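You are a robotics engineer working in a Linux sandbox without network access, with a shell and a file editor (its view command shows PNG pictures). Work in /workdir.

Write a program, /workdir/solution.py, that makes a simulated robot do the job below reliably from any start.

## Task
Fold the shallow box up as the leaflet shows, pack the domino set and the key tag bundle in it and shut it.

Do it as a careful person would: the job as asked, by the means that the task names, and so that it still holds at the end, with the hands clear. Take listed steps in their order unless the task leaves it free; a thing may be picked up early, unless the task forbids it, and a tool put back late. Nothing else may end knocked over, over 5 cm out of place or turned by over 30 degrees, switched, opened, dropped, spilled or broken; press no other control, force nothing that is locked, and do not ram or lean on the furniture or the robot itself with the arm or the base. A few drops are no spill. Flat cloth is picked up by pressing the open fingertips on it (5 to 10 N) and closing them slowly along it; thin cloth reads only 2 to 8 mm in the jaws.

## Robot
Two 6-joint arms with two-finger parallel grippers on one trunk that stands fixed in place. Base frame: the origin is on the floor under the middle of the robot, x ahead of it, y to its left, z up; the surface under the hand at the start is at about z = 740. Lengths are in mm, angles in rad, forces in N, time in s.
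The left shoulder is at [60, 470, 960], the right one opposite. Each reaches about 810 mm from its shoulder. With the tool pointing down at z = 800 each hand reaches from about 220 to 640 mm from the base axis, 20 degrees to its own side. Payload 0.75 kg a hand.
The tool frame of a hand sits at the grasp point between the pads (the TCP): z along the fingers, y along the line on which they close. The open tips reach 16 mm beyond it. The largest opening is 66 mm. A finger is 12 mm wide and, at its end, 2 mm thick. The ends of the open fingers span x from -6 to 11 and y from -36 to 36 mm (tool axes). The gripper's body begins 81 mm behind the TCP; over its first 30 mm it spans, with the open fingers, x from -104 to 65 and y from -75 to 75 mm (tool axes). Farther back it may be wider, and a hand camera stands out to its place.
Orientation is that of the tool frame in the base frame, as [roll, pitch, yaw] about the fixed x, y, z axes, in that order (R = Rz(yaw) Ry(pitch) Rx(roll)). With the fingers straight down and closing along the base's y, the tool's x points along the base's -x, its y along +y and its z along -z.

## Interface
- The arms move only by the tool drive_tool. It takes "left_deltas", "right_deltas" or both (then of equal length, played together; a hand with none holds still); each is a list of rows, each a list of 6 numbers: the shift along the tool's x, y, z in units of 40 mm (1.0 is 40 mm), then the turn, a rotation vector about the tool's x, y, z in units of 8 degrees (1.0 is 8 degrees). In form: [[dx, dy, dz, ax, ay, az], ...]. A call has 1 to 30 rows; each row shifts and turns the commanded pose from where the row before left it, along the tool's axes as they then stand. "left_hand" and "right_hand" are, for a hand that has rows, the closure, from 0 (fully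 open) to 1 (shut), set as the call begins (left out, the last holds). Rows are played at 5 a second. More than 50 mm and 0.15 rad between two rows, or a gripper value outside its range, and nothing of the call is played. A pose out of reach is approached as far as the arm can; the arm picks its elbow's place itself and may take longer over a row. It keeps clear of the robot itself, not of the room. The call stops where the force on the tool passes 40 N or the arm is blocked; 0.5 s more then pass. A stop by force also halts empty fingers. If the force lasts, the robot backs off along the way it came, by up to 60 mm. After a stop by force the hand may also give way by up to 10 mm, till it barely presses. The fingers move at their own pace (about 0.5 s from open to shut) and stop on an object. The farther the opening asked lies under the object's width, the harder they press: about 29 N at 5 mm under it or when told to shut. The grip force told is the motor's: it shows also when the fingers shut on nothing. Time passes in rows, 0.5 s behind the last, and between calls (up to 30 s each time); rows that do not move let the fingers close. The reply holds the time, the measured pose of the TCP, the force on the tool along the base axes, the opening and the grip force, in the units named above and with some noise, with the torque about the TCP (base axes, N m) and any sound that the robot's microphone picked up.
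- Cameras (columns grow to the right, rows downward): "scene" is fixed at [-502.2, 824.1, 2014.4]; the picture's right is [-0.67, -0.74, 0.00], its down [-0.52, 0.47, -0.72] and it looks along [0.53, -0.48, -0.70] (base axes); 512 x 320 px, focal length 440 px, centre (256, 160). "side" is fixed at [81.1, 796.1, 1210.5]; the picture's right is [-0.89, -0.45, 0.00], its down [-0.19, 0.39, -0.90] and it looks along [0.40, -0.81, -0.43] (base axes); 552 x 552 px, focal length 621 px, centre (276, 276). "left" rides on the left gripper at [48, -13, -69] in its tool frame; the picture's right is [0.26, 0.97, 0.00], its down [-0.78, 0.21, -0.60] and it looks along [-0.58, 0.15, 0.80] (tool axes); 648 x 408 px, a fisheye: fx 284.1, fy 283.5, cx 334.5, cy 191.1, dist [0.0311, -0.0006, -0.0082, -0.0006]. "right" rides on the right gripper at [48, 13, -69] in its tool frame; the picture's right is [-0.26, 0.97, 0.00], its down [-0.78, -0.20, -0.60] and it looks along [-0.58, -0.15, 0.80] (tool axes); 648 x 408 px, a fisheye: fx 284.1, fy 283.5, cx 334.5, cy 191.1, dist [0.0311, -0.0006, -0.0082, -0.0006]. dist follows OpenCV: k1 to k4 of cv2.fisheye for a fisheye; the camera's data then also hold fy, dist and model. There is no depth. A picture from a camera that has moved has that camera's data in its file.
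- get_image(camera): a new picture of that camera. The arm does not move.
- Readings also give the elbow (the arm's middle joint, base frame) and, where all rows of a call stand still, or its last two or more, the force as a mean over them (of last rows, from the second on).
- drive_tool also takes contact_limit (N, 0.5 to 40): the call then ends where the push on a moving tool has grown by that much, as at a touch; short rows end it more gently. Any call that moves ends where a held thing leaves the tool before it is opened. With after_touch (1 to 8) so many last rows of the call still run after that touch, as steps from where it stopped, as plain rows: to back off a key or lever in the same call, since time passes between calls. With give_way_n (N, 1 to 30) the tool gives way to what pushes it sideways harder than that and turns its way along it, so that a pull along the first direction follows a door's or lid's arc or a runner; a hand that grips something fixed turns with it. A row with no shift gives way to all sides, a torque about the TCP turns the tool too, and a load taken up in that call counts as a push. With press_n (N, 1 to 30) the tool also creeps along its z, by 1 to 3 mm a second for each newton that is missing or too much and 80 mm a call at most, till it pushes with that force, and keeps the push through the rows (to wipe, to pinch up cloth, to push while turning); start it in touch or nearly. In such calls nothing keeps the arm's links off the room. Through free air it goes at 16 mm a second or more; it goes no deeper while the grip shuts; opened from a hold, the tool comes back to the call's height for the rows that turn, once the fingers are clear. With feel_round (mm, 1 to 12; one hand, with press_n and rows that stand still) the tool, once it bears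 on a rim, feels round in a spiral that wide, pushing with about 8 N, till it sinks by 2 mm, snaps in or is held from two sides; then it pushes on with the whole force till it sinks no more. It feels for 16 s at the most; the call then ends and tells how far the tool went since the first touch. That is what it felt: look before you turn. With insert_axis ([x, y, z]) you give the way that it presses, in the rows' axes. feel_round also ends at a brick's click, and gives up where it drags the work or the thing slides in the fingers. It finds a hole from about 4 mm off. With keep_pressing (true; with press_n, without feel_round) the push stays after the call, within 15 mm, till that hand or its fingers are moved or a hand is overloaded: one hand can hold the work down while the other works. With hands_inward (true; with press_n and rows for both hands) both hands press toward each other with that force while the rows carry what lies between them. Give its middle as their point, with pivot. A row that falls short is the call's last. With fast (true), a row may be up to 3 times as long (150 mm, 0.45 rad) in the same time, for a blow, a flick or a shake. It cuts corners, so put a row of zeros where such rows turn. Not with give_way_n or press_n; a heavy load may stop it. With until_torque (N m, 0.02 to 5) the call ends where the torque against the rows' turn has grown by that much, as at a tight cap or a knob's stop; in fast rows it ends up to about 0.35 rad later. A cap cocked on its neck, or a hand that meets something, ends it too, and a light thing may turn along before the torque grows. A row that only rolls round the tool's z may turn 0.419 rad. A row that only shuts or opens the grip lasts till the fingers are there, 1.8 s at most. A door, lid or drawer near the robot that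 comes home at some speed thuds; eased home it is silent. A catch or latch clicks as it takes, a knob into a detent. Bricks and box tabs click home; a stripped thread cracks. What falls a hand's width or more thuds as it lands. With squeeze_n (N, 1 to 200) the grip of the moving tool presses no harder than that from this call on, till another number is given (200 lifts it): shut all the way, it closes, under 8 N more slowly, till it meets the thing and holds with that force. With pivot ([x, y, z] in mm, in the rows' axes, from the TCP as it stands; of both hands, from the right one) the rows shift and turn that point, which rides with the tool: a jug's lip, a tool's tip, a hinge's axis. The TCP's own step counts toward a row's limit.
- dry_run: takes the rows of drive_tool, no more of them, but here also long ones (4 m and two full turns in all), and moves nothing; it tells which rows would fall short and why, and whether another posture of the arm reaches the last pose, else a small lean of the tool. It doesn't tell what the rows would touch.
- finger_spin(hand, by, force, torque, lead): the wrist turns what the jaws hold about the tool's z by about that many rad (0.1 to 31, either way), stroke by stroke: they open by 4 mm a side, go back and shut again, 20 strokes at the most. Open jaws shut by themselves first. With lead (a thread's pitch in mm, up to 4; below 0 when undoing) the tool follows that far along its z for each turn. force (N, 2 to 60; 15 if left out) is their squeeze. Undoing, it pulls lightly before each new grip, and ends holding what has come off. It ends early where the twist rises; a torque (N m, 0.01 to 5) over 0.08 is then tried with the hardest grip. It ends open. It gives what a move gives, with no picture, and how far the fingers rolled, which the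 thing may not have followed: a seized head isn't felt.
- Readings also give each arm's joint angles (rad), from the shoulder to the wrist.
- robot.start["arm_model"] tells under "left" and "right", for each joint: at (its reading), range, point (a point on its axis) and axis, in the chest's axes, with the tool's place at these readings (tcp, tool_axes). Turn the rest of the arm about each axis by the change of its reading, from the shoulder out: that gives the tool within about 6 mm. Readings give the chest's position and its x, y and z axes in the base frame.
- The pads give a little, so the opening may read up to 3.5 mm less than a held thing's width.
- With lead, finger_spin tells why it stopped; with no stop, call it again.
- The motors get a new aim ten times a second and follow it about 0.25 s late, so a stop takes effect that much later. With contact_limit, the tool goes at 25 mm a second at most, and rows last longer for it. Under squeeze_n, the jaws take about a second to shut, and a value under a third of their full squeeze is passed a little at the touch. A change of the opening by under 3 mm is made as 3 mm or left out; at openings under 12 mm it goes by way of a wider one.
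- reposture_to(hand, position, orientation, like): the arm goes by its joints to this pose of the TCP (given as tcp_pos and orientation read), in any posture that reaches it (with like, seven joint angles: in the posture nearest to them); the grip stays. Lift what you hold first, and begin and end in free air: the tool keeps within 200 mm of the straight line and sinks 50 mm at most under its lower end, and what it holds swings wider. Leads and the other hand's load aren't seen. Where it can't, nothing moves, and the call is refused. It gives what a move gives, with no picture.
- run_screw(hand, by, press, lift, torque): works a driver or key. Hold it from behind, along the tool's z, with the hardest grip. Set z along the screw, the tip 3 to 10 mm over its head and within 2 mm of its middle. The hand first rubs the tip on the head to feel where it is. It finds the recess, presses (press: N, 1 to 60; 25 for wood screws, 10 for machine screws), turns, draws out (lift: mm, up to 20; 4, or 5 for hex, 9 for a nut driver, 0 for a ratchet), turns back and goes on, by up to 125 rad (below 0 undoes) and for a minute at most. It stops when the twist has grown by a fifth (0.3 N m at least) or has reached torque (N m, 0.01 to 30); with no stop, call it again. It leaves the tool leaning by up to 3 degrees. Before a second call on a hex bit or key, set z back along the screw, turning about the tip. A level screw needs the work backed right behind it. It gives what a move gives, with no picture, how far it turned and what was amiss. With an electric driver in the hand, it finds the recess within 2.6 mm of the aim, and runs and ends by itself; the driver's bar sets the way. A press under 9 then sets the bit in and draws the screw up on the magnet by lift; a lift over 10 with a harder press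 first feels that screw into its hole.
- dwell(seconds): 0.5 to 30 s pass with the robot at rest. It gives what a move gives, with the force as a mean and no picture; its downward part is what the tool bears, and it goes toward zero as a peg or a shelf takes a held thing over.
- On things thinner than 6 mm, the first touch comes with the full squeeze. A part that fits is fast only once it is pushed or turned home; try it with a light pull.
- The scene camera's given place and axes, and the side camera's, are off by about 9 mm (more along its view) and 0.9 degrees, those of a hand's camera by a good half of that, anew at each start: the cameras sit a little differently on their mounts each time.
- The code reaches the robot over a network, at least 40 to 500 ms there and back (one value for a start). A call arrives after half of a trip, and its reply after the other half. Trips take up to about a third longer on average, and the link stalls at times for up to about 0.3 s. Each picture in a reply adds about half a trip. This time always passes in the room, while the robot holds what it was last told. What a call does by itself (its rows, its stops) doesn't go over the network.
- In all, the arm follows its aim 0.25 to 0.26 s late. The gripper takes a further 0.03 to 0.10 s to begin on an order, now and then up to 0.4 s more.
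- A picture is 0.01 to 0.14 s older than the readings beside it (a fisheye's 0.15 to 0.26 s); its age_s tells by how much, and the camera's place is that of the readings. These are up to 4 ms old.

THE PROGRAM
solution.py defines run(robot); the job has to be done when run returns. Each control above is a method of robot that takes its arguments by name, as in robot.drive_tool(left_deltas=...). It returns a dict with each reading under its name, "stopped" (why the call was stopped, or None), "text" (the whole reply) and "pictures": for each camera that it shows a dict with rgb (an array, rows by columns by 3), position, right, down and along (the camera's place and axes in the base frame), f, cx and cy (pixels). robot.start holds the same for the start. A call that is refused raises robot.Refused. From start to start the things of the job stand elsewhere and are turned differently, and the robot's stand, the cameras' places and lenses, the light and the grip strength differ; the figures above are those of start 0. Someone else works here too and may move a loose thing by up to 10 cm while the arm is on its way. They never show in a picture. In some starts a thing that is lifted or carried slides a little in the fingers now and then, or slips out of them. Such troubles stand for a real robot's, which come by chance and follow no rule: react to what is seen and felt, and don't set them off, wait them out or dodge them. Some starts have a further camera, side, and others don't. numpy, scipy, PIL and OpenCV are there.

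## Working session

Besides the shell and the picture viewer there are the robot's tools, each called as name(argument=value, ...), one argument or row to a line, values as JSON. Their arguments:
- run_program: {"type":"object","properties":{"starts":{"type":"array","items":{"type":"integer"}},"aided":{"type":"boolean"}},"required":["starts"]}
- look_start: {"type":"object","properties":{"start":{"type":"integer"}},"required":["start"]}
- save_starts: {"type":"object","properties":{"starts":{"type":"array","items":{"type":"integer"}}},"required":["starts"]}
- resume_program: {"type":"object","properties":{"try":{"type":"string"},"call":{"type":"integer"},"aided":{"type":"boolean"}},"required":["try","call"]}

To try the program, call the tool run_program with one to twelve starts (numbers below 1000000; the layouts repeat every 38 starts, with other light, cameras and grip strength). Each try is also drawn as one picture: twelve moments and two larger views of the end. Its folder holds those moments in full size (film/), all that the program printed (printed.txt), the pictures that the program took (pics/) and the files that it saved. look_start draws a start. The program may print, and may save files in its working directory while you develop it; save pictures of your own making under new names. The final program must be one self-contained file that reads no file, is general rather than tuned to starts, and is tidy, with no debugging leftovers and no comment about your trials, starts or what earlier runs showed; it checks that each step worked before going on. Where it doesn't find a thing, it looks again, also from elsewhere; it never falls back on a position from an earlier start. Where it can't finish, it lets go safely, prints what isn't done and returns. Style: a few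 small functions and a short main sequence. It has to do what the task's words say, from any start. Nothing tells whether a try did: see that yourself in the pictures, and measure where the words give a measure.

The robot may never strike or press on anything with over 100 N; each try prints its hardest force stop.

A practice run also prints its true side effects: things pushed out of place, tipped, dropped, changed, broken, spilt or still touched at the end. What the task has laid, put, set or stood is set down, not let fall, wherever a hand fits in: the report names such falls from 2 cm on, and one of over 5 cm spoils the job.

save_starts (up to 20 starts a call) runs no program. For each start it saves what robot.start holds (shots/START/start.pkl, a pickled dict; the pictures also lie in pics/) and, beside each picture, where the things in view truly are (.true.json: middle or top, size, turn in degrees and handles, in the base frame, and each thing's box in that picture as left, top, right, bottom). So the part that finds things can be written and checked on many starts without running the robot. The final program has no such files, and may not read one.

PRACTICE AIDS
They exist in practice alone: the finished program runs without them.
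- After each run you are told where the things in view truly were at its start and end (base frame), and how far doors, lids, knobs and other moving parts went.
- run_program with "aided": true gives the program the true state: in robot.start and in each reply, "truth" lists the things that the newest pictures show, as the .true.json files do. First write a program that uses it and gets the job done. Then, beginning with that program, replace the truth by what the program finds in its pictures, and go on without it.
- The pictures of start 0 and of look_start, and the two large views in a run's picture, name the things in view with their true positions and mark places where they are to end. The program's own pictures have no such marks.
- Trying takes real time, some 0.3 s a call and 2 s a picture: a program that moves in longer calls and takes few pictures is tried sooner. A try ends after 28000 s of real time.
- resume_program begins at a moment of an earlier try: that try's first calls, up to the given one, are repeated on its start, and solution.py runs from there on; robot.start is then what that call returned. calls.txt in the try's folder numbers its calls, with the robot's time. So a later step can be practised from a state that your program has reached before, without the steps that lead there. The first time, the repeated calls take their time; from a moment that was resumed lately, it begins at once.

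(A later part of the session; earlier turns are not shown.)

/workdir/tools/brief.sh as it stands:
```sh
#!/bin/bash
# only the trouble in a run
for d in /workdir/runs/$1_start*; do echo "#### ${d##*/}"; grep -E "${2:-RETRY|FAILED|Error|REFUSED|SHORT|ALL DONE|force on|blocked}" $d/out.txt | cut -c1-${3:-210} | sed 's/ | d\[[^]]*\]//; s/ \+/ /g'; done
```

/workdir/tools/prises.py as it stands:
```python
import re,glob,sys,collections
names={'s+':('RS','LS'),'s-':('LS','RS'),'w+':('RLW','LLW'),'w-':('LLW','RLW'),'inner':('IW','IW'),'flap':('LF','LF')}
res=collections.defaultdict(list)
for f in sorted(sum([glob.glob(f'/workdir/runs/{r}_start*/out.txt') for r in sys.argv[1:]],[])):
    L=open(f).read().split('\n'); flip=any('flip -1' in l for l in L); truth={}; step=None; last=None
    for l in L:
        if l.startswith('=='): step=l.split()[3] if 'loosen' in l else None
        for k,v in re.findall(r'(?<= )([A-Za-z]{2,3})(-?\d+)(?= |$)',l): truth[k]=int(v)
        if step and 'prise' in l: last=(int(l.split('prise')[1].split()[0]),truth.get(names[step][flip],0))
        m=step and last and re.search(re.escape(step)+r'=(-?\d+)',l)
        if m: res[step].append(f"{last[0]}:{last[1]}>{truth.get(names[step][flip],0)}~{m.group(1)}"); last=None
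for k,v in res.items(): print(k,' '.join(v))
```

run_program(
  starts=[29,4,11,14,18,19,20,21],
  aided=true,
)

```text
start 29: the program ran to its end; ended at 1438 s after 1183 calls; force stops 0; side effects: none; picture: runs/088_start29/film.png
truly, at the start (base frame, mm): shallow box middle [447.0, 23.0, 741.0], turned -157.0 degrees; domino set middle [490.0, -380.0, 753.0], turned 158.0 degrees; shallow box inside top [447.0, 21.0, 743.0], turned -157.0 degrees; key tag bundle middle [575.0, 338.0, 752.0], turned 1.0 degrees; shallow box inner wall middle [384.0, 173.0, 741.0], turned to 0.0 degrees (shut 90.0, open 0.0); shallow box wall top middle [395.0, 148.0, 741.0], turned to 0.0 degrees (shut 90.0, open 0.0); shallow box front wall middle [406.0, 121.0, 741.0], turned to -0.0 degrees (shut 90.0, open 0.0); shallow box right front ear middle [312.0, 83.0, 741.0], turned to -0.0 degrees (shut 90.0, open 0.0); shallow box left front ear middle [499.0, 161.0, 741.0], turned to -0.0 degrees (shut 90.0, open 0.0); shallow box right back ear middle [394.0, -114.0, 741.0], turned to 0.0 degrees (shut 90.0, open 0.0); shallow box right lid wing middle [444.0, -207.0, 741.0], turned to 0.0 degrees (shut 90.0, open 0.0); shallow box right side middle [353.0, -16.0, 741.0], turned to -0.0 degrees (shut 90.0, open 0.0); shallow box left side middle [540.0, 62.0, 741.0], turned to -0.0 degrees (shut 90.0, open 0.0); shallow box back wall middle [488.0, -76.0, 741.0], turned to -0.0 degrees (shut 90.0, open 0.0); shallow box lid middle [527.0, -169.0, 741.0], turned to 0.0 degrees (shut 90.0, open 0.0); shallow box lid flap middle [564.0, -259.0, 741.0], turned to 0.0 degrees (shut 90.0, open 0.0)
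truly, at the end (base frame, mm): shallow box middle [410.0, 20.0, 741.0], turned -180.0 degrees; shallow box inside top [410.0, 18.0, 743.0], turned -180.0 degrees; shallow box wall top middle [410.0, 99.0, 792.0], turned to 86.4 degrees (shut 90.0, open 0.0); shallow box front wall middle [410.0, 102.0, 767.0], turned to 89.4 degrees (shut 90.0, open 0.0); shallow box inner wall middle [410.0, 95.0, 767.0], turned to 92.8 degrees (shut 90.0, open 0.0); shallow box lid flap middle [410.0, 90.0, 765.0], turned to 85.5 degrees (shut 90.0, open 0.0); shallow box right back ear middle [362.0, -57.0, 767.0], turned to 91.8 degrees (shut 90.0, open 0.0); shallow box back wall middle [411.0, -62.0, 767.0], turned to 87.8 degrees (shut 90.0, open 0.0); shallow box right side middle [334.0, 20.0, 767.0], turned to 89.7 degrees (shut 90.0, open 0.0); shallow box right lid wing middle [341.0, 16.0, 770.0], turned to 98.6 degrees (shut 90.0, open 0.0)
truly, parts that move: shallow box inner wall turns from 90 (shut) to 0 (open) degrees: 0 at the start, -0.3 to 110 on the way, 92.8 at the end; shallow box wall top turns from 90 (shut) to 0 (open) degrees: 0 at the start, 0 to 96.7 on the way, 86.4 at the end; shallow box front wall turns from 90 (shut) to 0 (open) degrees: -0 at the start, -0.1 to 90.5 on the way, 89.4 at the end; shallow box right front ear turns from 90 (shut) to 0 (open) degrees: -0 at the start, -76.7 to 147.6 on the way, 89.6 at the end; shallow box left front ear turns from 90 (shut) to 0 (open) degrees: -0 at the start, -78.9 to 146.9 on the way, 89.6 at the end; shallow box right back ear turns from 90 (shut) to 0 (open) degrees: 0 at the start, -76.6 to 172 on the way, 91.8 at the end; shallow box right lid wing turns from 90 (shut) to 0 (open) degrees: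 0 at the start, 0 to 165.3 on the way, 98.6 at the end; shallow box right side turns from 90 (shut) to 0 (open) degrees: -0 at the start, -0.1 to 160.3 on the way, 89.7 at the end
1182 at [409.8 -23.1 -0.6] back=87 lid=90 | d[0.6 -2.2 -0.8] 
ALL DONE
real 1729

start 4: the program ran to its end; ended at 1418 s after 1112 calls; force stops 0; side effects: none; picture: runs/088_start4/film.png
truly, at the start (base frame, mm): shallow box middle [449.0, -52.0, 741.0], turned 30.0 degrees; domino set middle [594.0, -366.0, 753.0], turned 17.0 degrees; shallow box inside top [449.0, -50.0, 743.0], turned 30.0 degrees; key tag bundle middle [475.0, 363.0, 752.0], turned -111.0 degrees; shallow box right lid wing middle [424.0, 177.0, 741.0], turned to 0.0 degrees (shut 90.0, open 0.0); shallow box lid middle [346.0, 129.0, 741.0], turned to -0.0 degrees (shut 90.0, open 0.0); shallow box lid flap middle [298.0, 213.0, 741.0], turned to 0.0 degrees (shut 90.0, open 0.0); shallow box back wall middle [396.0, 41.0, 741.0], turned to -0.0 degrees (shut 90.0, open 0.0); shallow box right back ear middle [485.0, 91.0, 741.0], turned to 0.0 degrees (shut 90.0, open 0.0); shallow box left lid wing middle [265.0, 87.0, 741.0], turned to 0.0 degrees (shut 90.0, open 0.0); shallow box left side middle [361.0, -102.0, 741.0], turned to -0.0 degrees (shut 90.0, open 0.0); shallow box left front ear middle [414.0, -195.0, 741.0], turned to -0.0 degrees (shut 90.0, open 0.0); shallow box left back ear middle [309.0, -10.0, 741.0], turned to 0.0 degrees (shut 90.0, open 0.0); shallow box front wall middle [502.0, -144.0, 741.0], turned to -0.0 degrees (shut 90.0, open 0.0); shallow box right side middle [538.0, -1.0, 741.0], turned to -0.0 degrees (shut 90.0, open 0.0); shallow box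 wall top middle [516.0, -169.0, 741.0], turned to -0.0 degrees (shut 90.0, open 0.0)
truly, at the end (base frame, mm): shallow box middle [411.0, -16.0, 741.0], turned 0.0 degrees; domino set middle [411.0, -39.0, 756.0], turned 0.0 degrees; shallow box inside top [411.0, -15.0, 743.0], turned 0.0 degrees; key tag bundle middle [413.0, 17.0, 755.0], turned -180.0 degrees; shallow box wall top middle [411.0, -95.0, 792.0], turned to 87.6 degrees (shut 90.0, open 0.0); shallow box front wall middle [411.0, -98.0, 767.0], turned to 89.4 degrees (shut 90.0, open 0.0); shallow box inner wall middle [411.0, -91.0, 767.0], turned to 91.6 degrees (shut 90.0, open 0.0); shallow box lid flap middle [411.0, -87.0, 766.0], turned to 85.6 degrees (shut 90.0, open 0.0); shallow box right front ear middle [458.0, -95.0, 766.0], turned to 89.6 degrees (shut 90.0, open 0.0); shallow box left back ear middle [364.0, 61.0, 767.0], turned to 91.6 degrees (shut 90.0, open 0.0); shallow box back wall middle [412.0, 66.0, 767.0], turned to 87.8 degrees (shut 90.0, open 0.0); shallow box right back ear middle [460.0, 60.0, 766.0], turned to 92.2 degrees (shut 90.0, open 0.0)
truly, parts that move: shallow box right lid wing turns from 90 (shut) to 0 (open) degrees: 0 at the start, 0 to 169.8 on the way, 100.9 at the end; shallow box lid turns from 90 (shut) to 0 (open) degrees: -0 at the start, -0.3 to 94.2 on the way, 94.2 at the end; shallow box lid flap turns from 90 (shut) to 0 (open) degrees: 0 at the start, 0 to 110.4 on the way, 85.6 at the end; shallow box back wall turns from 90 (shut) to 0 (open) degrees: -0 at the start, -0.1 to 90.9 on the way, 87.8 at the end; shallow box right back ear turns from 90 (shut) to 0 (open) degrees: 0 at the start, -78.9 to 172 on the way, 92.2 at the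 end; shallow box left lid wing turns from 90 (shut) to 0 (open) degrees: 0 at the start, 0 to 161.9 on the way, 96.6 at the end; shallow box left side turns from 90 (shut) to 0 (open) degrees: -0 at the start, -0 to 160.4 on the way, 89.7 at the end; shallow box left front ear turns from 90 (shut) to 0 (open) degrees: -0 at the start, -77.1 to 147.3 on the way, 89.6 at the end
1111 at [412.2 -20.1 -0.6] back=88 lid=90 | d[-1.8 -1.7 0] LF86 lid94
ALL DONE
real 1721

start 11: the program ran to its end; ended at 1227 s after 935 calls; force stops 0; side effects: none; picture: runs/088_start11/film.png
truly, at the start (base frame, mm): shallow box middle [467.0, -125.0, 741.0], turned 13.0 degrees; domino set middle [363.0, -465.0, 753.0], turned -169.0 degrees; shallow box inside top [466.0, -123.0, 743.0], turned 13.0 degrees; key tag bundle middle [425.0, 380.0, 752.0], turned 124.0 degrees; shallow box left front ear middle [392.0, -252.0, 741.0], turned to -0.0 degrees (shut 90.0, open 0.0); shallow box front wall middle [490.0, -229.0, 741.0], turned to -0.0 degrees (shut 90.0, open 0.0); shallow box wall top middle [497.0, -256.0, 741.0], turned to -0.0 degrees (shut 90.0, open 0.0); shallow box inner wall middle [503.0, -284.0, 741.0], turned to 0.0 degrees (shut 90.0, open 0.0); shallow box left side middle [368.0, -147.0, 741.0], turned to -0.0 degrees (shut 90.0, open 0.0); shallow box left lid wing middle [331.0, 61.0, 741.0], turned to 0.0 degrees (shut 90.0, open 0.0); shallow box right front ear middle [590.0, -207.0, 741.0], turned to -0.0 degrees (shut 90.0, open 0.0); shallow box lid middle [420.0, 78.0, 741.0], turned to 0.0 degrees (shut 90.0, open 0.0); shallow box lid flap middle [399.0, 173.0, 741.0], turned to 0.0 degrees (shut 90.0, open 0.0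); shallow box right side middle [566.0, -102.0, 741.0], turned to -0.0 degrees (shut 90.0, open 0.0); shallow box left back ear middle [344.0, -44.0, 741.0], turned to 0.0 degrees (shut 90.0, open 0.0); shallow box back wall middle [443.0, -21.0, 741.0], turned to -0.0 degrees (shut 90.0, open 0.0)
truly, at the end (base frame, mm): shallow box middle [417.0, -15.0, 741.0], turned 1.0 degrees; domino set middle [419.0, -39.0, 756.0], turned -179.0 degrees; shallow box inside top [417.0, -13.0, 743.0], turned 1.0 degrees; key tag bundle middle [417.0, 17.0, 755.0], turned -178.0 degrees; shallow box wall top middle [418.0, -93.0, 792.0], turned to 87.2 degrees (shut 90.0, open 0.0); shallow box front wall middle [418.0, -97.0, 767.0], turned to 89.4 degrees (shut 90.0, open 0.0); shallow box inner wall middle [418.0, -89.0, 767.0], turned to 92.0 degrees (shut 90.0, open 0.0); shallow box lid flap middle [418.0, -85.0, 768.0], turned to 86.7 degrees (shut 90.0, open 0.0); shallow box left back ear middle [366.0, 62.0, 767.0], turned to 92.0 degrees (shut 90.0, open 0.0); shallow box back wall middle [415.0, 68.0, 767.0], turned to 88.0 degrees (shut 90.0, open 0.0)
truly, parts that move: shallow box left front ear turns from 90 (shut) to 0 (open) degrees: -0 at the start, -76.1 to 148.3 on the way, 89.6 at the end; shallow box front wall turns from 90 (shut) to 0 (open) degrees: -0 at the start, -0.1 to 90.5 on the way, 89.4 at the end; shallow box wall top turns from 90 (shut) to 0 (open) degrees: -0 at the start, -0 to 97.6 on the way, 87.2 at the end; shallow box inner wall turns from 90 (shut) to 0 (open) degrees: 0 at the start, 0 to 109.3 on the way, 92 at the end; shallow box left side turns from 90 (shut) to 0 (open) degrees: -0 at the start, -0 to 160.1 on the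 way, 89.5 at the end; shallow box left lid wing turns from 90 (shut) to 0 (open) degrees: 0 at the start, 0 to 166.4 on the way, 99.4 at the end; shallow box right front ear turns from 90 (shut) to 0 (open) degrees: -0 at the start, -78.6 to 147.7 on the way, 89.6 at the end; shallow box lid turns from 90 (shut) to 0 (open) degrees: 0 at the start, -0.4 to 93.1 on the way, 93.1 at the end
934 at [413.1 -17.9 0.7] back=88 lid=90 | d[-1.1 -0.5 0.3] lid93
ALL DONE
real 1511

start 14: the program ran to its end; ended at 460 s after 373 calls; force stops 0; side effects: none; picture: runs/088_start14/film.png
truly, at the start (base frame, mm): shallow box middle [438.0, -26.0, 741.0], turned -21.0 degrees; domino set middle [394.0, -369.0, 753.0], turned -66.0 degrees; shallow box inside top [439.0, -24.0, 743.0], turned -21.0 degrees; key tag bundle middle [452.0, 333.0, 752.0], turned -66.0 degrees; shallow box left back ear middle [383.0, 110.0, 741.0], turned to 0.0 degrees (shut 90.0, open 0.0); shallow box left side middle [344.0, 11.0, 741.0], turned to -0.0 degrees (shut 90.0, open 0.0); shallow box inner wall middle [379.0, -178.0, 741.0], turned to 0.0 degrees (shut 90.0, open 0.0); shallow box wall top middle [389.0, -152.0, 741.0], turned to -0.0 degrees (shut 90.0, open 0.0); shallow box left front ear middle [305.0, -89.0, 741.0], turned to -0.0 degrees (shut 90.0, open 0.0); shallow box back wall middle [477.0, 74.0, 741.0], turned to -0.0 degrees (shut 90.0, open 0.0); shallow box front wall middle [399.0, -125.0, 741.0], turned to -0.0 degrees (shut 90.0, open 0.0); shallow box left lid wing middle [431.0, 204.0, 741.0], turned to 0.0 degrees (shut 90.0, open 0.0); shallow box lid middle [515.0, 168.0, 741.0], turned to 0.0 degrees (shut 90.0, open 0.0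); shallow box right front ear middle [494.0, -163.0, 741.0], turned to -0.0 degrees (shut 90.0, open 0.0); shallow box right back ear middle [572.0, 36.0, 741.0], turned to 0.0 degrees (shut 90.0, open 0.0); shallow box right side middle [533.0, -63.0, 741.0], turned to -0.0 degrees (shut 90.0, open 0.0)
truly, at the end (base frame, mm): shallow box middle [293.0, -48.0, 742.0], turned -89.0 degrees; domino set middle [440.0, -431.0, 753.0], turned 1.0 degrees; shallow box inside top [294.0, -48.0, 743.0], turned -89.0 degrees; key tag bundle middle [441.0, 432.0, 752.0], turned 0.0 degrees; shallow box right side middle [294.0, -148.0, 748.0], turned to 14.4 degrees (shut 90.0, open 0.0); shallow box right back ear middle [400.0, -147.0, 748.0], turned to 0.1 degrees (shut 90.0, open 0.0); shallow box right front ear middle [186.0, -149.0, 748.0], turned to 1.1 degrees (shut 90.0, open 0.0); shallow box right lid wing middle [505.0, -137.0, 742.0], turned to 0.2 degrees (shut 90.0, open 0.0); shallow box left side middle [292.0, 54.0, 742.0], turned to 0.7 degrees (shut 90.0, open 0.0); shallow box back wall middle [399.0, -47.0, 742.0], turned to -0.2 degrees (shut 90.0, open 0.0); shallow box left back ear middle [398.0, 55.0, 742.0], turned to 0.6 degrees (shut 90.0, open 0.0)
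truly, parts that move: shallow box left back ear turns from 90 (shut) to 0 (open) degrees: 0 at the start, 0 to 1 on the way, 0.6 at the end; shallow box left side turns from 90 (shut) to 0 (open) degrees: -0 at the start, -0 to 0.7 on the way, 0.7 at the end; shallow box inner wall turns from 90 (shut) to 0 (open) degrees: 0 at the start, 0 to 1.3 on the way, 1.3 at the end; shallow box wall top turns from 90 (shut) to 0 (open) degrees: -0 at the start, -0 to 1.2 on the way, 1.2 at the end; shallow box left front ear turns from 90 (shut) to 0 (open) degrees: -0 at the start, -0 to 0.4 on the way, 0.4 at the end; shallow box back wall turns from 90 (shut) to 0 (open) degrees: -0 at the start, -2.7 to 0.3 on the way, -0.2 at the end; shallow box front wall turns from 90 (shut) to 0 (open) degrees: -0 at the start, -0 to 0.8 on the way, 0.8 at the end; shallow box left lid wing turns from 90 (shut) to 0 (open) degrees: 0 at the start, 0 to 0.1 on the way, 0.1 at the end
FAILED 372 the box was not found as expected
373 failed r[-101,-295,250] e[3,2,0] F[1,1,1] w66 l[-103,503,250] e[0,0,0] F[0,0,0] w0  
real 401

start 18: the program ran to its end; ended at 1254 s after 989 calls; force stops 0; side effects: none; picture: runs/088_start18/film.png
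truly, at the start (base frame, mm): shallow box middle [456.0, -136.0, 741.0], turned 1.0 degrees; domino set middle [472.0, -547.0, 753.0], turned 40.0 degrees; shallow box inside top [456.0, -134.0, 743.0], turned 1.0 degrees; key tag bundle middle [517.0, 247.0, 752.0], turned -155.0 degrees; shallow box left lid wing middle [363.0, 75.0, 741.0], turned to 0.0 degrees (shut 90.0, open 0.0); shallow box left back ear middle [354.0, -31.0, 741.0], turned to 0.0 degrees (shut 90.0, open 0.0); shallow box inner wall middle [458.0, -299.0, 741.0], turned to 0.0 degrees (shut 90.0, open 0.0); shallow box wall top middle [457.0, -271.0, 741.0], turned to -0.0 degrees (shut 90.0, open 0.0); shallow box front wall middle [457.0, -243.0, 741.0], turned to -0.0 degrees (shut 90.0, open 0.0); shallow box left front ear middle [356.0, -245.0, 741.0], turned to -0.0 degrees (shut 90.0, open 0.0); shallow box lid middle [454.0, 72.0, 741.0], turned to 0.0 degrees (shut 90.0, open 0.0); shallow box left side middle [355.0, -137.0, 741.0], turned to -0.0 degrees (shut 90.0, open 0.0); shallow box back wall middle [455.0, -29.0, 741.0], turned to -0.0 degrees (shut 90.0, open 0.0); shallow box right front ear middle [559.0, -243.0, 741.0], turned to -0.0 degrees (shut 90.0, open 0.0); shallow box lid flap middle [453.0, 169.0, 741.0], turned to 0.0 degrees (shut 90.0, open 0.0); shallow box right lid wing middle [545.0, 76.0, 741.0], turned to 0.0 degrees (shut 90.0, open 0.0)
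truly, at the end (base frame, mm): shallow box middle [409.0, -20.0, 741.0], turned 1.0 degrees; domino set middle [409.0, -44.0, 756.0], turned 1.0 degrees; shallow box inside top [409.0, -19.0, 743.0], turned 1.0 degrees; key tag bundle middle [408.0, 13.0, 755.0], turned -179.0 degrees; shallow box wall top middle [410.0, -99.0, 792.0], turned to 88.4 degrees (shut 90.0, open 0.0); shallow box left front ear middle [363.0, -100.0, 767.0], turned to 89.6 degrees (shut 90.0, open 0.0); shallow box front wall middle [410.0, -102.0, 767.0], turned to 89.4 degrees (shut 90.0, open 0.0); shallow box inner wall middle [410.0, -95.0, 767.0], turned to 90.8 degrees (shut 90.0, open 0.0); shallow box lid flap middle [410.0, -91.0, 765.0], turned to 85.4 degrees (shut 90.0, open 0.0); shallow box left back ear middle [359.0, 56.0, 767.0], turned to 91.6 degrees (shut 90.0, open 0.0); shallow box back wall middle [408.0, 62.0, 767.0], turned to 87.8 degrees (shut 90.0, open 0.0)
truly, parts that move: shallow box left lid wing turns from 90 (shut) to 0 (open) degrees: 0 at the start, 0 to 163.3 on the way, 97.5 at the end; shallow box left back ear turns from 90 (shut) to 0 (open) degrees: 0 at the start, -78.3 to 172 on the way, 91.6 at the end; shallow box inner wall turns from 90 (shut) to 0 (open) degrees: 0 at the start, 0 to 109.7 on the way, 90.8 at the end; shallow box wall top turns from 90 (shut) to 0 (open) degrees: -0 at the start, -0 to 97.2 on the way, 88.4 at the end; shallow box front wall turns from 90 (shut) to 0 (open) degrees: -0 at the start, -0.1 to 90.5 on the way, 89.4 at the end; shallow box left front ear turns from 90 (shut) to 0 (open) degrees: -0 at the start, -78.3 to 147.9 on the way, 89.6 at the end; shallow box lid turns from 90 (shut) to 0 (open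) degrees: 0 at the start, -0.3 to 94.4 on the way, 94.4 at the end; shallow box left side turns from 90 (shut) to 0 (open) degrees: -0 at the start, -0 to 160.8 on the way, 89.9 at the end
988 at [419.2 -17.4 1.1] back=86 lid=91 | d[-0.9 -1.3 0.1] 
ALL DONE
real 1511

start 19: the program ran to its end; ended at 1854 s after 1558 calls; force stops 0; side effects: none; picture: runs/088_start19/film.png
truly, at the start (base frame, mm): shallow box middle [397.0, -6.0, 741.0], turned 35.0 degrees; domino set middle [513.0, -436.0, 753.0], turned 157.0 degrees; shallow box inside top [396.0, -4.0, 743.0], turned 35.0 degrees; key tag bundle middle [389.0, 398.0, 752.0], turned 42.0 degrees; shallow box back wall middle [335.0, 81.0, 741.0], turned to -0.0 degrees (shut 90.0, open 0.0); shallow box lid middle [276.0, 164.0, 741.0], turned to -0.0 degrees (shut 90.0, open 0.0); shallow box right back ear middle [418.0, 140.0, 741.0], turned to 0.0 degrees (shut 90.0, open 0.0); shallow box right lid wing middle [349.0, 220.0, 741.0], turned to 0.0 degrees (shut 90.0, open 0.0); shallow box left front ear middle [376.0, -152.0, 741.0], turned to -0.0 degrees (shut 90.0, open 0.0); shallow box left back ear middle [252.0, 22.0, 741.0], turned to 0.0 degrees (shut 90.0, open 0.0); shallow box left side middle [314.0, -65.0, 741.0], turned to -0.0 degrees (shut 90.0, open 0.0); shallow box left lid wing middle [200.0, 114.0, 741.0], turned to 0.0 degrees (shut 90.0, open 0.0); shallow box lid flap middle [220.0, 243.0, 741.0], turned to 0.0 degrees (shut 90.0, open 0.0); shallow box right side middle [480.0, 53.0, 741.0], turned to -0.0 degrees (shut 90.0, open 0.0); shallow box front wall middle [458.0, -93.0, 741.0], turned to -0.0 degrees (shut 90.0, open 0.0); shallow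 box wall top middle [475.0, -116.0, 741.0], turned to -0.0 degrees (shut 90.0, open 0.0)
truly, at the end (base frame, mm): shallow box middle [352.0, -67.0, 742.0], turned -5.0 degrees; domino set middle [513.0, -436.0, 753.0], turned 157.0 degrees; shallow box inside top [353.0, -65.0, 743.0], turned -5.0 degrees; key tag bundle middle [439.0, 433.0, 752.0], turned 1.0 degrees; shallow box wall top middle [343.0, -181.0, 783.0], turned to 33.3 degrees (shut 90.0, open 0.0); shallow box lid flap middle [377.0, 237.0, 742.0], turned to 1.2 degrees (shut 90.0, open 0.0); shallow box inner wall middle [345.0, -157.0, 793.0], turned to 81.2 degrees (shut 90.0, open 0.0); shallow box front wall middle [345.0, -164.0, 761.0], turned to 50.2 degrees (shut 90.0, open 0.0); shallow box left front ear middle [300.0, -142.0, 766.0], turned to 88.8 degrees (shut 90.0, open 0.0); shallow box left lid wing middle [278.0, 151.0, 742.0], turned to 0.2 degrees (shut 90.0, open 0.0); shallow box lid middle [369.0, 141.0, 742.0], turned to -0.0 degrees (shut 90.0, open 0.0); shallow box right lid wing middle [460.0, 137.0, 742.0], turned to 1.0 degrees (shut 90.0, open 0.0); shallow box left side middle [277.0, -61.0, 767.0], turned to 91.8 degrees (shut 90.0, open 0.0); shallow box right side middle [428.0, -73.0, 767.0], turned to 91.8 degrees (shut 90.0, open 0.0); shallow box left back ear middle [269.0, 41.0, 767.0], turned to -34.7 degrees (shut 90.0, open 0.0); shallow box back wall middle [361.0, 39.0, 742.0], turned to 0.0 degrees (shut 90.0, open 0.0)
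truly, parts that move: shallow box back wall turns from 90 (shut) to 0 (open) degrees: -0 at the start, -2.8 to 10.2 on the way, 0 at the end; shallow box lid turns from 90 (shut) to 0 (open) degrees: -0 at the start, -1.3 to 5.1 on the way, -0 at the end; shallow box right back ear turns from 90 (shut) to 0 (open) degrees: 0 at the start, -78.6 to 0 on the way, -44.6 at the end; shallow box right lid wing turns from 90 (shut) to 0 (open) degrees: 0 at the start, 0 to 1.1 on the way, 1 at the end; shallow box left front ear turns from 90 (shut) to 0 (open) degrees: -0 at the start, -76.7 to 151.5 on the way, 88.8 at the end; shallow box left back ear turns from 90 (shut) to 0 (open) degrees: 0 at the start, -76.7 to 0 on the way, -34.7 at the end; shallow box left side turns from 90 (shut) to 0 (open) degrees: -0 at the start, -0 to 160.3 on the way, 91.8 at the end; shallow box left lid wing turns from 90 (shut) to 0 (open) degrees: 0 at the start, 0 to 0.2 on the way, 0.2 at the end
FAILED 1557 the tabs are not in their slots
1558 failed r[-9,-328,249] e[3,0,-1] F[3,1,0] w66 l[-79,466,250] e[3,-2,0] F[2,-1,0] w0  
real 2134

start 20: the program ran to its end; ended at 1425 s after 1023 calls; force stops 0; side effects: none; picture: runs/088_start20/film.png
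truly, at the start (base frame, mm): shallow box middle [423.0, -129.0, 741.0], turned -9.0 degrees; domino set middle [558.0, -440.0, 753.0], turned 136.0 degrees; shallow box inside top [423.0, -128.0, 743.0], turned -9.0 degrees; key tag bundle middle [569.0, 273.0, 752.0], turned -5.0 degrees; shallow box left back ear middle [340.0, -8.0, 741.0], turned to 0.0 degrees (shut 90.0, open 0.0); shallow box left front ear middle [306.0, -219.0, 741.0], turned to -0.0 degrees (shut 90.0, open 0.0); shallow box front wall middle [406.0, -235.0, 741.0], turned to -0.0 degrees (shut 90.0, open 0.0); shallow box wall top middle [401.0, -263.0, 741.0], turned to -0.0 degrees (shut 90.0, open 0.0); shallow box inner wall middle [397.0, -290.0, 741.0], turned to 0.0 degrees (shut 90.0, open 0.0); shallow box left lid wing middle [366.0, 94.0, 741.0], turned to 0.0 degrees (shut 90.0, open 0.0); shallow box left side middle [322.0, -113.0, 741.0], turned to -0.0 degrees (shut 90.0, open 0.0); shallow box back wall middle [440.0, -24.0, 741.0], turned to -0.0 degrees (shut 90.0, open 0.0); shallow box right front ear middle [506.0, -252.0, 741.0], turned to -0.0 degrees (shut 90.0, open 0.0); shallow box lid middle [456.0, 76.0, 741.0], turned to 0.0 degrees (shut 90.0, open 0.0); shallow box right side middle [523.0, -145.0, 741.0], turned to -0.0 degrees (shut 90.0, open 0.0); shallow box lid flap middle [471.0, 172.0, 741.0], turned to 0.0 degrees (shut 90.0, open 0.0)
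truly, at the end (base frame, mm): shallow box middle [398.0, -22.0, 741.0], turned -1.0 degrees; domino set middle [399.0, -46.0, 756.0], turned -180.0 degrees; shallow box inside top [398.0, -20.0, 743.0], turned -1.0 degrees; key tag bundle middle [401.0, 12.0, 755.0], turned 0.0 degrees; shallow box wall top middle [398.0, -101.0, 792.0], turned to 87.9 degrees (shut 90.0, open 0.0); shallow box front wall middle [398.0, -104.0, 767.0], turned to 89.4 degrees (shut 90.0, open 0.0); shallow box inner wall middle [398.0, -97.0, 767.0], turned to 91.3 degrees (shut 90.0, open 0.0); shallow box lid flap middle [398.0, -92.0, 766.0], turned to 85.9 degrees (shut 90.0, open 0.0); shallow box left back ear middle [351.0, 56.0, 767.0], turned to 92.1 degrees (shut 90.0, open 0.0); shallow box back wall middle [399.0, 60.0, 767.0], turned to 87.8 degrees (shut 90.0, open 0.0); shallow box left side middle [322.0, -21.0, 767.0], turned to 89.9 degrees (shut 90.0, open 0.0); shallow box left lid wing middle [329.0, -17.0, 770.0], turned to 96.6 degrees (shut 90.0, open 0.0); shallow box lid middle [398.0, -15.0, 789.0], turned to 93.9 degrees (shut 90.0, open 0.0)
truly, parts that move: shallow box left back ear turns from 90 (shut) to 0 (open) degrees: 0 at the start, -75.8 to 172 on the way, 92.1 at the end; shallow box left front ear turns from 90 (shut) to 0 (open) degrees: -0 at the start, -75.9 to 148.4 on the way, 89.6 at the end; shallow box front wall turns from 90 (shut) to 0 (open) degrees: -0 at the start, -0.1 to 90.5 on the way, 89.4 at the end; shallow box wall top turns from 90 (shut) to 0 (open) degrees: -0 at the start, -0 to 97.1 on the way, 87.9 at the end; shallow box inner wall turns from 90 (shut) to 0 (open) degrees: 0 at the start, -0.5 to 109.8 on the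 way, 91.3 at the end; shallow box left lid wing turns from 90 (shut) to 0 (open) degrees: 0 at the start, -0.1 to 161.9 on the way, 96.6 at the end; shallow box left side turns from 90 (shut) to 0 (open) degrees: -0 at the start, -0.2 to 160 on the way, 89.9 at the end; shallow box back wall turns from 90 (shut) to 0 (open) degrees: -0 at the start, -0.1 to 90.9 on the way, 87.8 at the end
1022 at [403.5 -22.9 -0.8] back=88 lid=90 | d[-1.4 -0.6 0.5] LF86
ALL DONE
real 1712

start 21: the program ran to its end; ended at 1193 s after 961 calls; force stops 0; side effects: none; picture: runs/088_start21/film.png
truly, at the start (base frame, mm): shallow box middle [443.0, 13.0, 741.0], turned 9.0 degrees; domino set middle [374.0, -394.0, 753.0], turned -116.0 degrees; shallow box inside top [442.0, 14.0, 743.0], turned 9.0 degrees; key tag bundle middle [349.0, 374.0, 752.0], turned -145.0 degrees; shallow box left front ear middle [359.0, -109.0, 741.0], turned to -0.0 degrees (shut 90.0, open 0.0); shallow box inner wall middle [468.0, -149.0, 741.0], turned to 0.0 degrees (shut 90.0, open 0.0); shallow box wall top middle [463.0, -121.0, 741.0], turned to -0.0 degrees (shut 90.0, open 0.0); shallow box left lid wing middle [320.0, 208.0, 741.0], turned to 0.0 degrees (shut 90.0, open 0.0); shallow box left back ear middle [326.0, 102.0, 741.0], turned to 0.0 degrees (shut 90.0, open 0.0); shallow box front wall middle [459.0, -93.0, 741.0], turned to -0.0 degrees (shut 90.0, open 0.0); shallow box lid middle [411.0, 218.0, 741.0], turned to 0.0 degrees (shut 90.0, open 0.0); shallow box back wall middle [426.0, 118.0, 741.0], turned to -0.0 degrees (shut 90.0, open 0.0); shallow box left side middle [342.0, -3.0, 741.0], turned to -0.0 degrees (shut 90.0, open 0.0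); shallow box lid flap middle [396.0, 314.0, 741.0], turned to 0.0 degrees (shut 90.0, open 0.0); shallow box right front ear middle [559.0, -78.0, 741.0], turned to -0.0 degrees (shut 90.0, open 0.0); shallow box right lid wing middle [500.0, 236.0, 741.0], turned to 0.0 degrees (shut 90.0, open 0.0)
truly, at the end (base frame, mm): shallow box middle [415.0, -25.0, 741.0], turned 2.0 degrees; domino set middle [416.0, -51.0, 756.0], turned -178.0 degrees; shallow box inside top [415.0, -23.0, 743.0], turned 2.0 degrees; key tag bundle middle [414.0, 12.0, 755.0], turned -178.0 degrees; shallow box wall top middle [418.0, -103.0, 792.0], turned to 86.9 degrees (shut 90.0, open 0.0); shallow box front wall middle [418.0, -106.0, 767.0], turned to 89.4 degrees (shut 90.0, open 0.0); shallow box inner wall middle [418.0, -99.0, 767.0], turned to 92.3 degrees (shut 90.0, open 0.0); shallow box lid flap middle [418.0, -95.0, 768.0], turned to 86.4 degrees (shut 90.0, open 0.0); shallow box left back ear middle [364.0, 51.0, 767.0], turned to 91.8 degrees (shut 90.0, open 0.0); shallow box back wall middle [412.0, 58.0, 767.0], turned to 87.8 degrees (shut 90.0, open 0.0); shallow box left side middle [338.0, -27.0, 767.0], turned to 89.7 degrees (shut 90.0, open 0.0); shallow box left lid wing middle [346.0, -23.0, 771.0], turned to 97.6 degrees (shut 90.0, open 0.0)
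truly, parts that move: shallow box left front ear turns from 90 (shut) to 0 (open) degrees: -0 at the start, -76.5 to 149 on the way, 89.6 at the end; shallow box inner wall turns from 90 (shut) to 0 (open) degrees: 0 at the start, -0.4 to 110.2 on the way, 92.3 at the end; shallow box wall top turns from 90 (shut) to 0 (open) degrees: -0 at the start, -0 to 96.9 on the way, 86.9 at the end; shallow box left lid wing turns from 90 (shut) to 0 (open) degrees: 0 at the start, 0 to 163.6 on the way, 97.6 at the end; shallow box left back ear turns from 90 (shut) to 0 (open) degrees: 0 at the start, -76.5 to 172 on the way, 91.8 at the end; shallow box front wall turns from 90 (shut) to 0 (open) degrees: -0 at the start, -0.1 to 90.5 on the way, 89.4 at the end; shallow box lid turns from 90 (shut) to 0 (open) degrees: 0 at the start, -0.3 to 93.4 on the way, 93.4 at the end; shallow box back wall turns from 90 (shut) to 0 (open) degrees: -0 at the start, -0.1 to 90.9 on the way, 87.8 at the end
960 at [412.7 -25.4 2] back=86 lid=90 | d[0.5 -0.1 0.1] LF86
ALL DONE
real 1453
```

```bash
cd /workdir && tools/brief.sh 088 "RETRY|FAILED|Error|REFUSED|ALL DONE|force on|blocked" 50; python tools/prises.py 088
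```

```text
#### 088_start11
ALL DONE
#### 088_start14
257 RETRY the box was not found as expected r[-30,
273 RETRY the box was not found as expected r[-30,
289 RETRY the box was not found as expected r[-30,
305 RETRY the box was not found as expected r[-30,
321 RETRY the box was not found as expected r[-30,
337 RETRY the box was not found as expected r[-30,
353 RETRY the box was not found as expected r[-30,
369 RETRY the box was not found as expected r[-30,
FAILED 372 the box was not found as expected
#### 088_start18
546 RETRY the flap slipped off the finger r[-123,-
788 RETRY the domino set has slipped out of the ha
818 RETRY the domino set has slipped out of the ha
ALL DONE
#### 088_start19
w19 F[-3,0,0] e[-7,-27] w21 F[8,2,14] e[2,1] 244 R
w20 F[-2,0,2] e[-6,-26] w22 F[4,6,15] e[2,2] 372 R
w19 F[-2,2,0] e[-8,-27] w19 F[7,0,14] e[5,-1] 499 
w20 F[-2,1,1] e[-7,-26] w17 F[-2,-11,26] e[-2,4] 6
w20 F[-2,1,0] e[-7,-26] w21 F[7,2,13] e[3,1] 754 R
903 RETRY the flap slipped off the finger r[-64,-5
1153 RETRY the inner wall does not fold down r[-6,
1155 STOP in row 5 (right hand): the arm was block
1210 RETRY the tabs are not in their slots r[-55,-
1267 RETRY the tabs are not in their slots r[-58,-
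1324 RETRY the tabs are not in their slots r[-60,-
1381 RETRY the tabs are not in their slots r[-62,-
1438 RETRY the tabs are not in their slots r[-59,-
1495 RETRY the tabs are not in their slots r[-61,-
1552 RETRY the tabs are not in their slots r[-59,-
FAILED 1557 the tabs are not in their slots
#### 088_start20
194 RETRY the flap slipped off the finger r[-50,-5
546 RETRY the flap slipped off the finger r[-61,-5
ALL DONE
#### 088_start21
ALL DONE
#### 088_start29
91 RETRY the domino set has slipped out of the han
265 RETRY the flap slipped off the finger l[-52,-5
635 RETRY the flap slipped off the finger l[-109,-
816 RETRY the flap slipped off the finger l[-91,-3
ALL DONE
#### 088_start4
231 RETRY the flap slipped off the finger r[-54,-5
334 RETRY the flap slipped off the finger r[-60,-5
629 RETRY the flap slipped off the finger r[-103,-
778 RETRY the flap slipped off the finger r[-103,-
ALL DONE
s+ 45:54>27~28 45:19>14~0 45:52>26~26 45:53>27~26 24:5>5~4 45:52>26~25 45:51>25~26 30:7>7~7 45:59>31~27 38:12>12~12 45:61>31~30
s- 45:48>23~25 45:52>26~27 3:5>0~1 45:48>24~26 45:56>29~26 45:48>24~23 45:57>29~29 24:6>6~6 45:52>24~23
inner 45:44>20~19 45:44>20~20 45:45>20~21 45:44>20~19 45:45>21~22 45:46>22~21 45:45>21~19
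w+ 45:56>29~28 45:54>28~29 24:6>6~7 45:58>30~28 45:54>28~29 30:11>11~13 45:61>32~32 30:11>11~10 45:62>33~28
w- 45:52>26~28 30:8>8~10 45:62>33~31 45:56>29~24 45:48>24~25 45:56>29~25 45:46>22~26
flap 45:52>26~20 45:52>26~23 45:49>24~23 45:49>24~22 24:6>6~6 45:57>30~29 30:9>9~8 45:58>30~28
```

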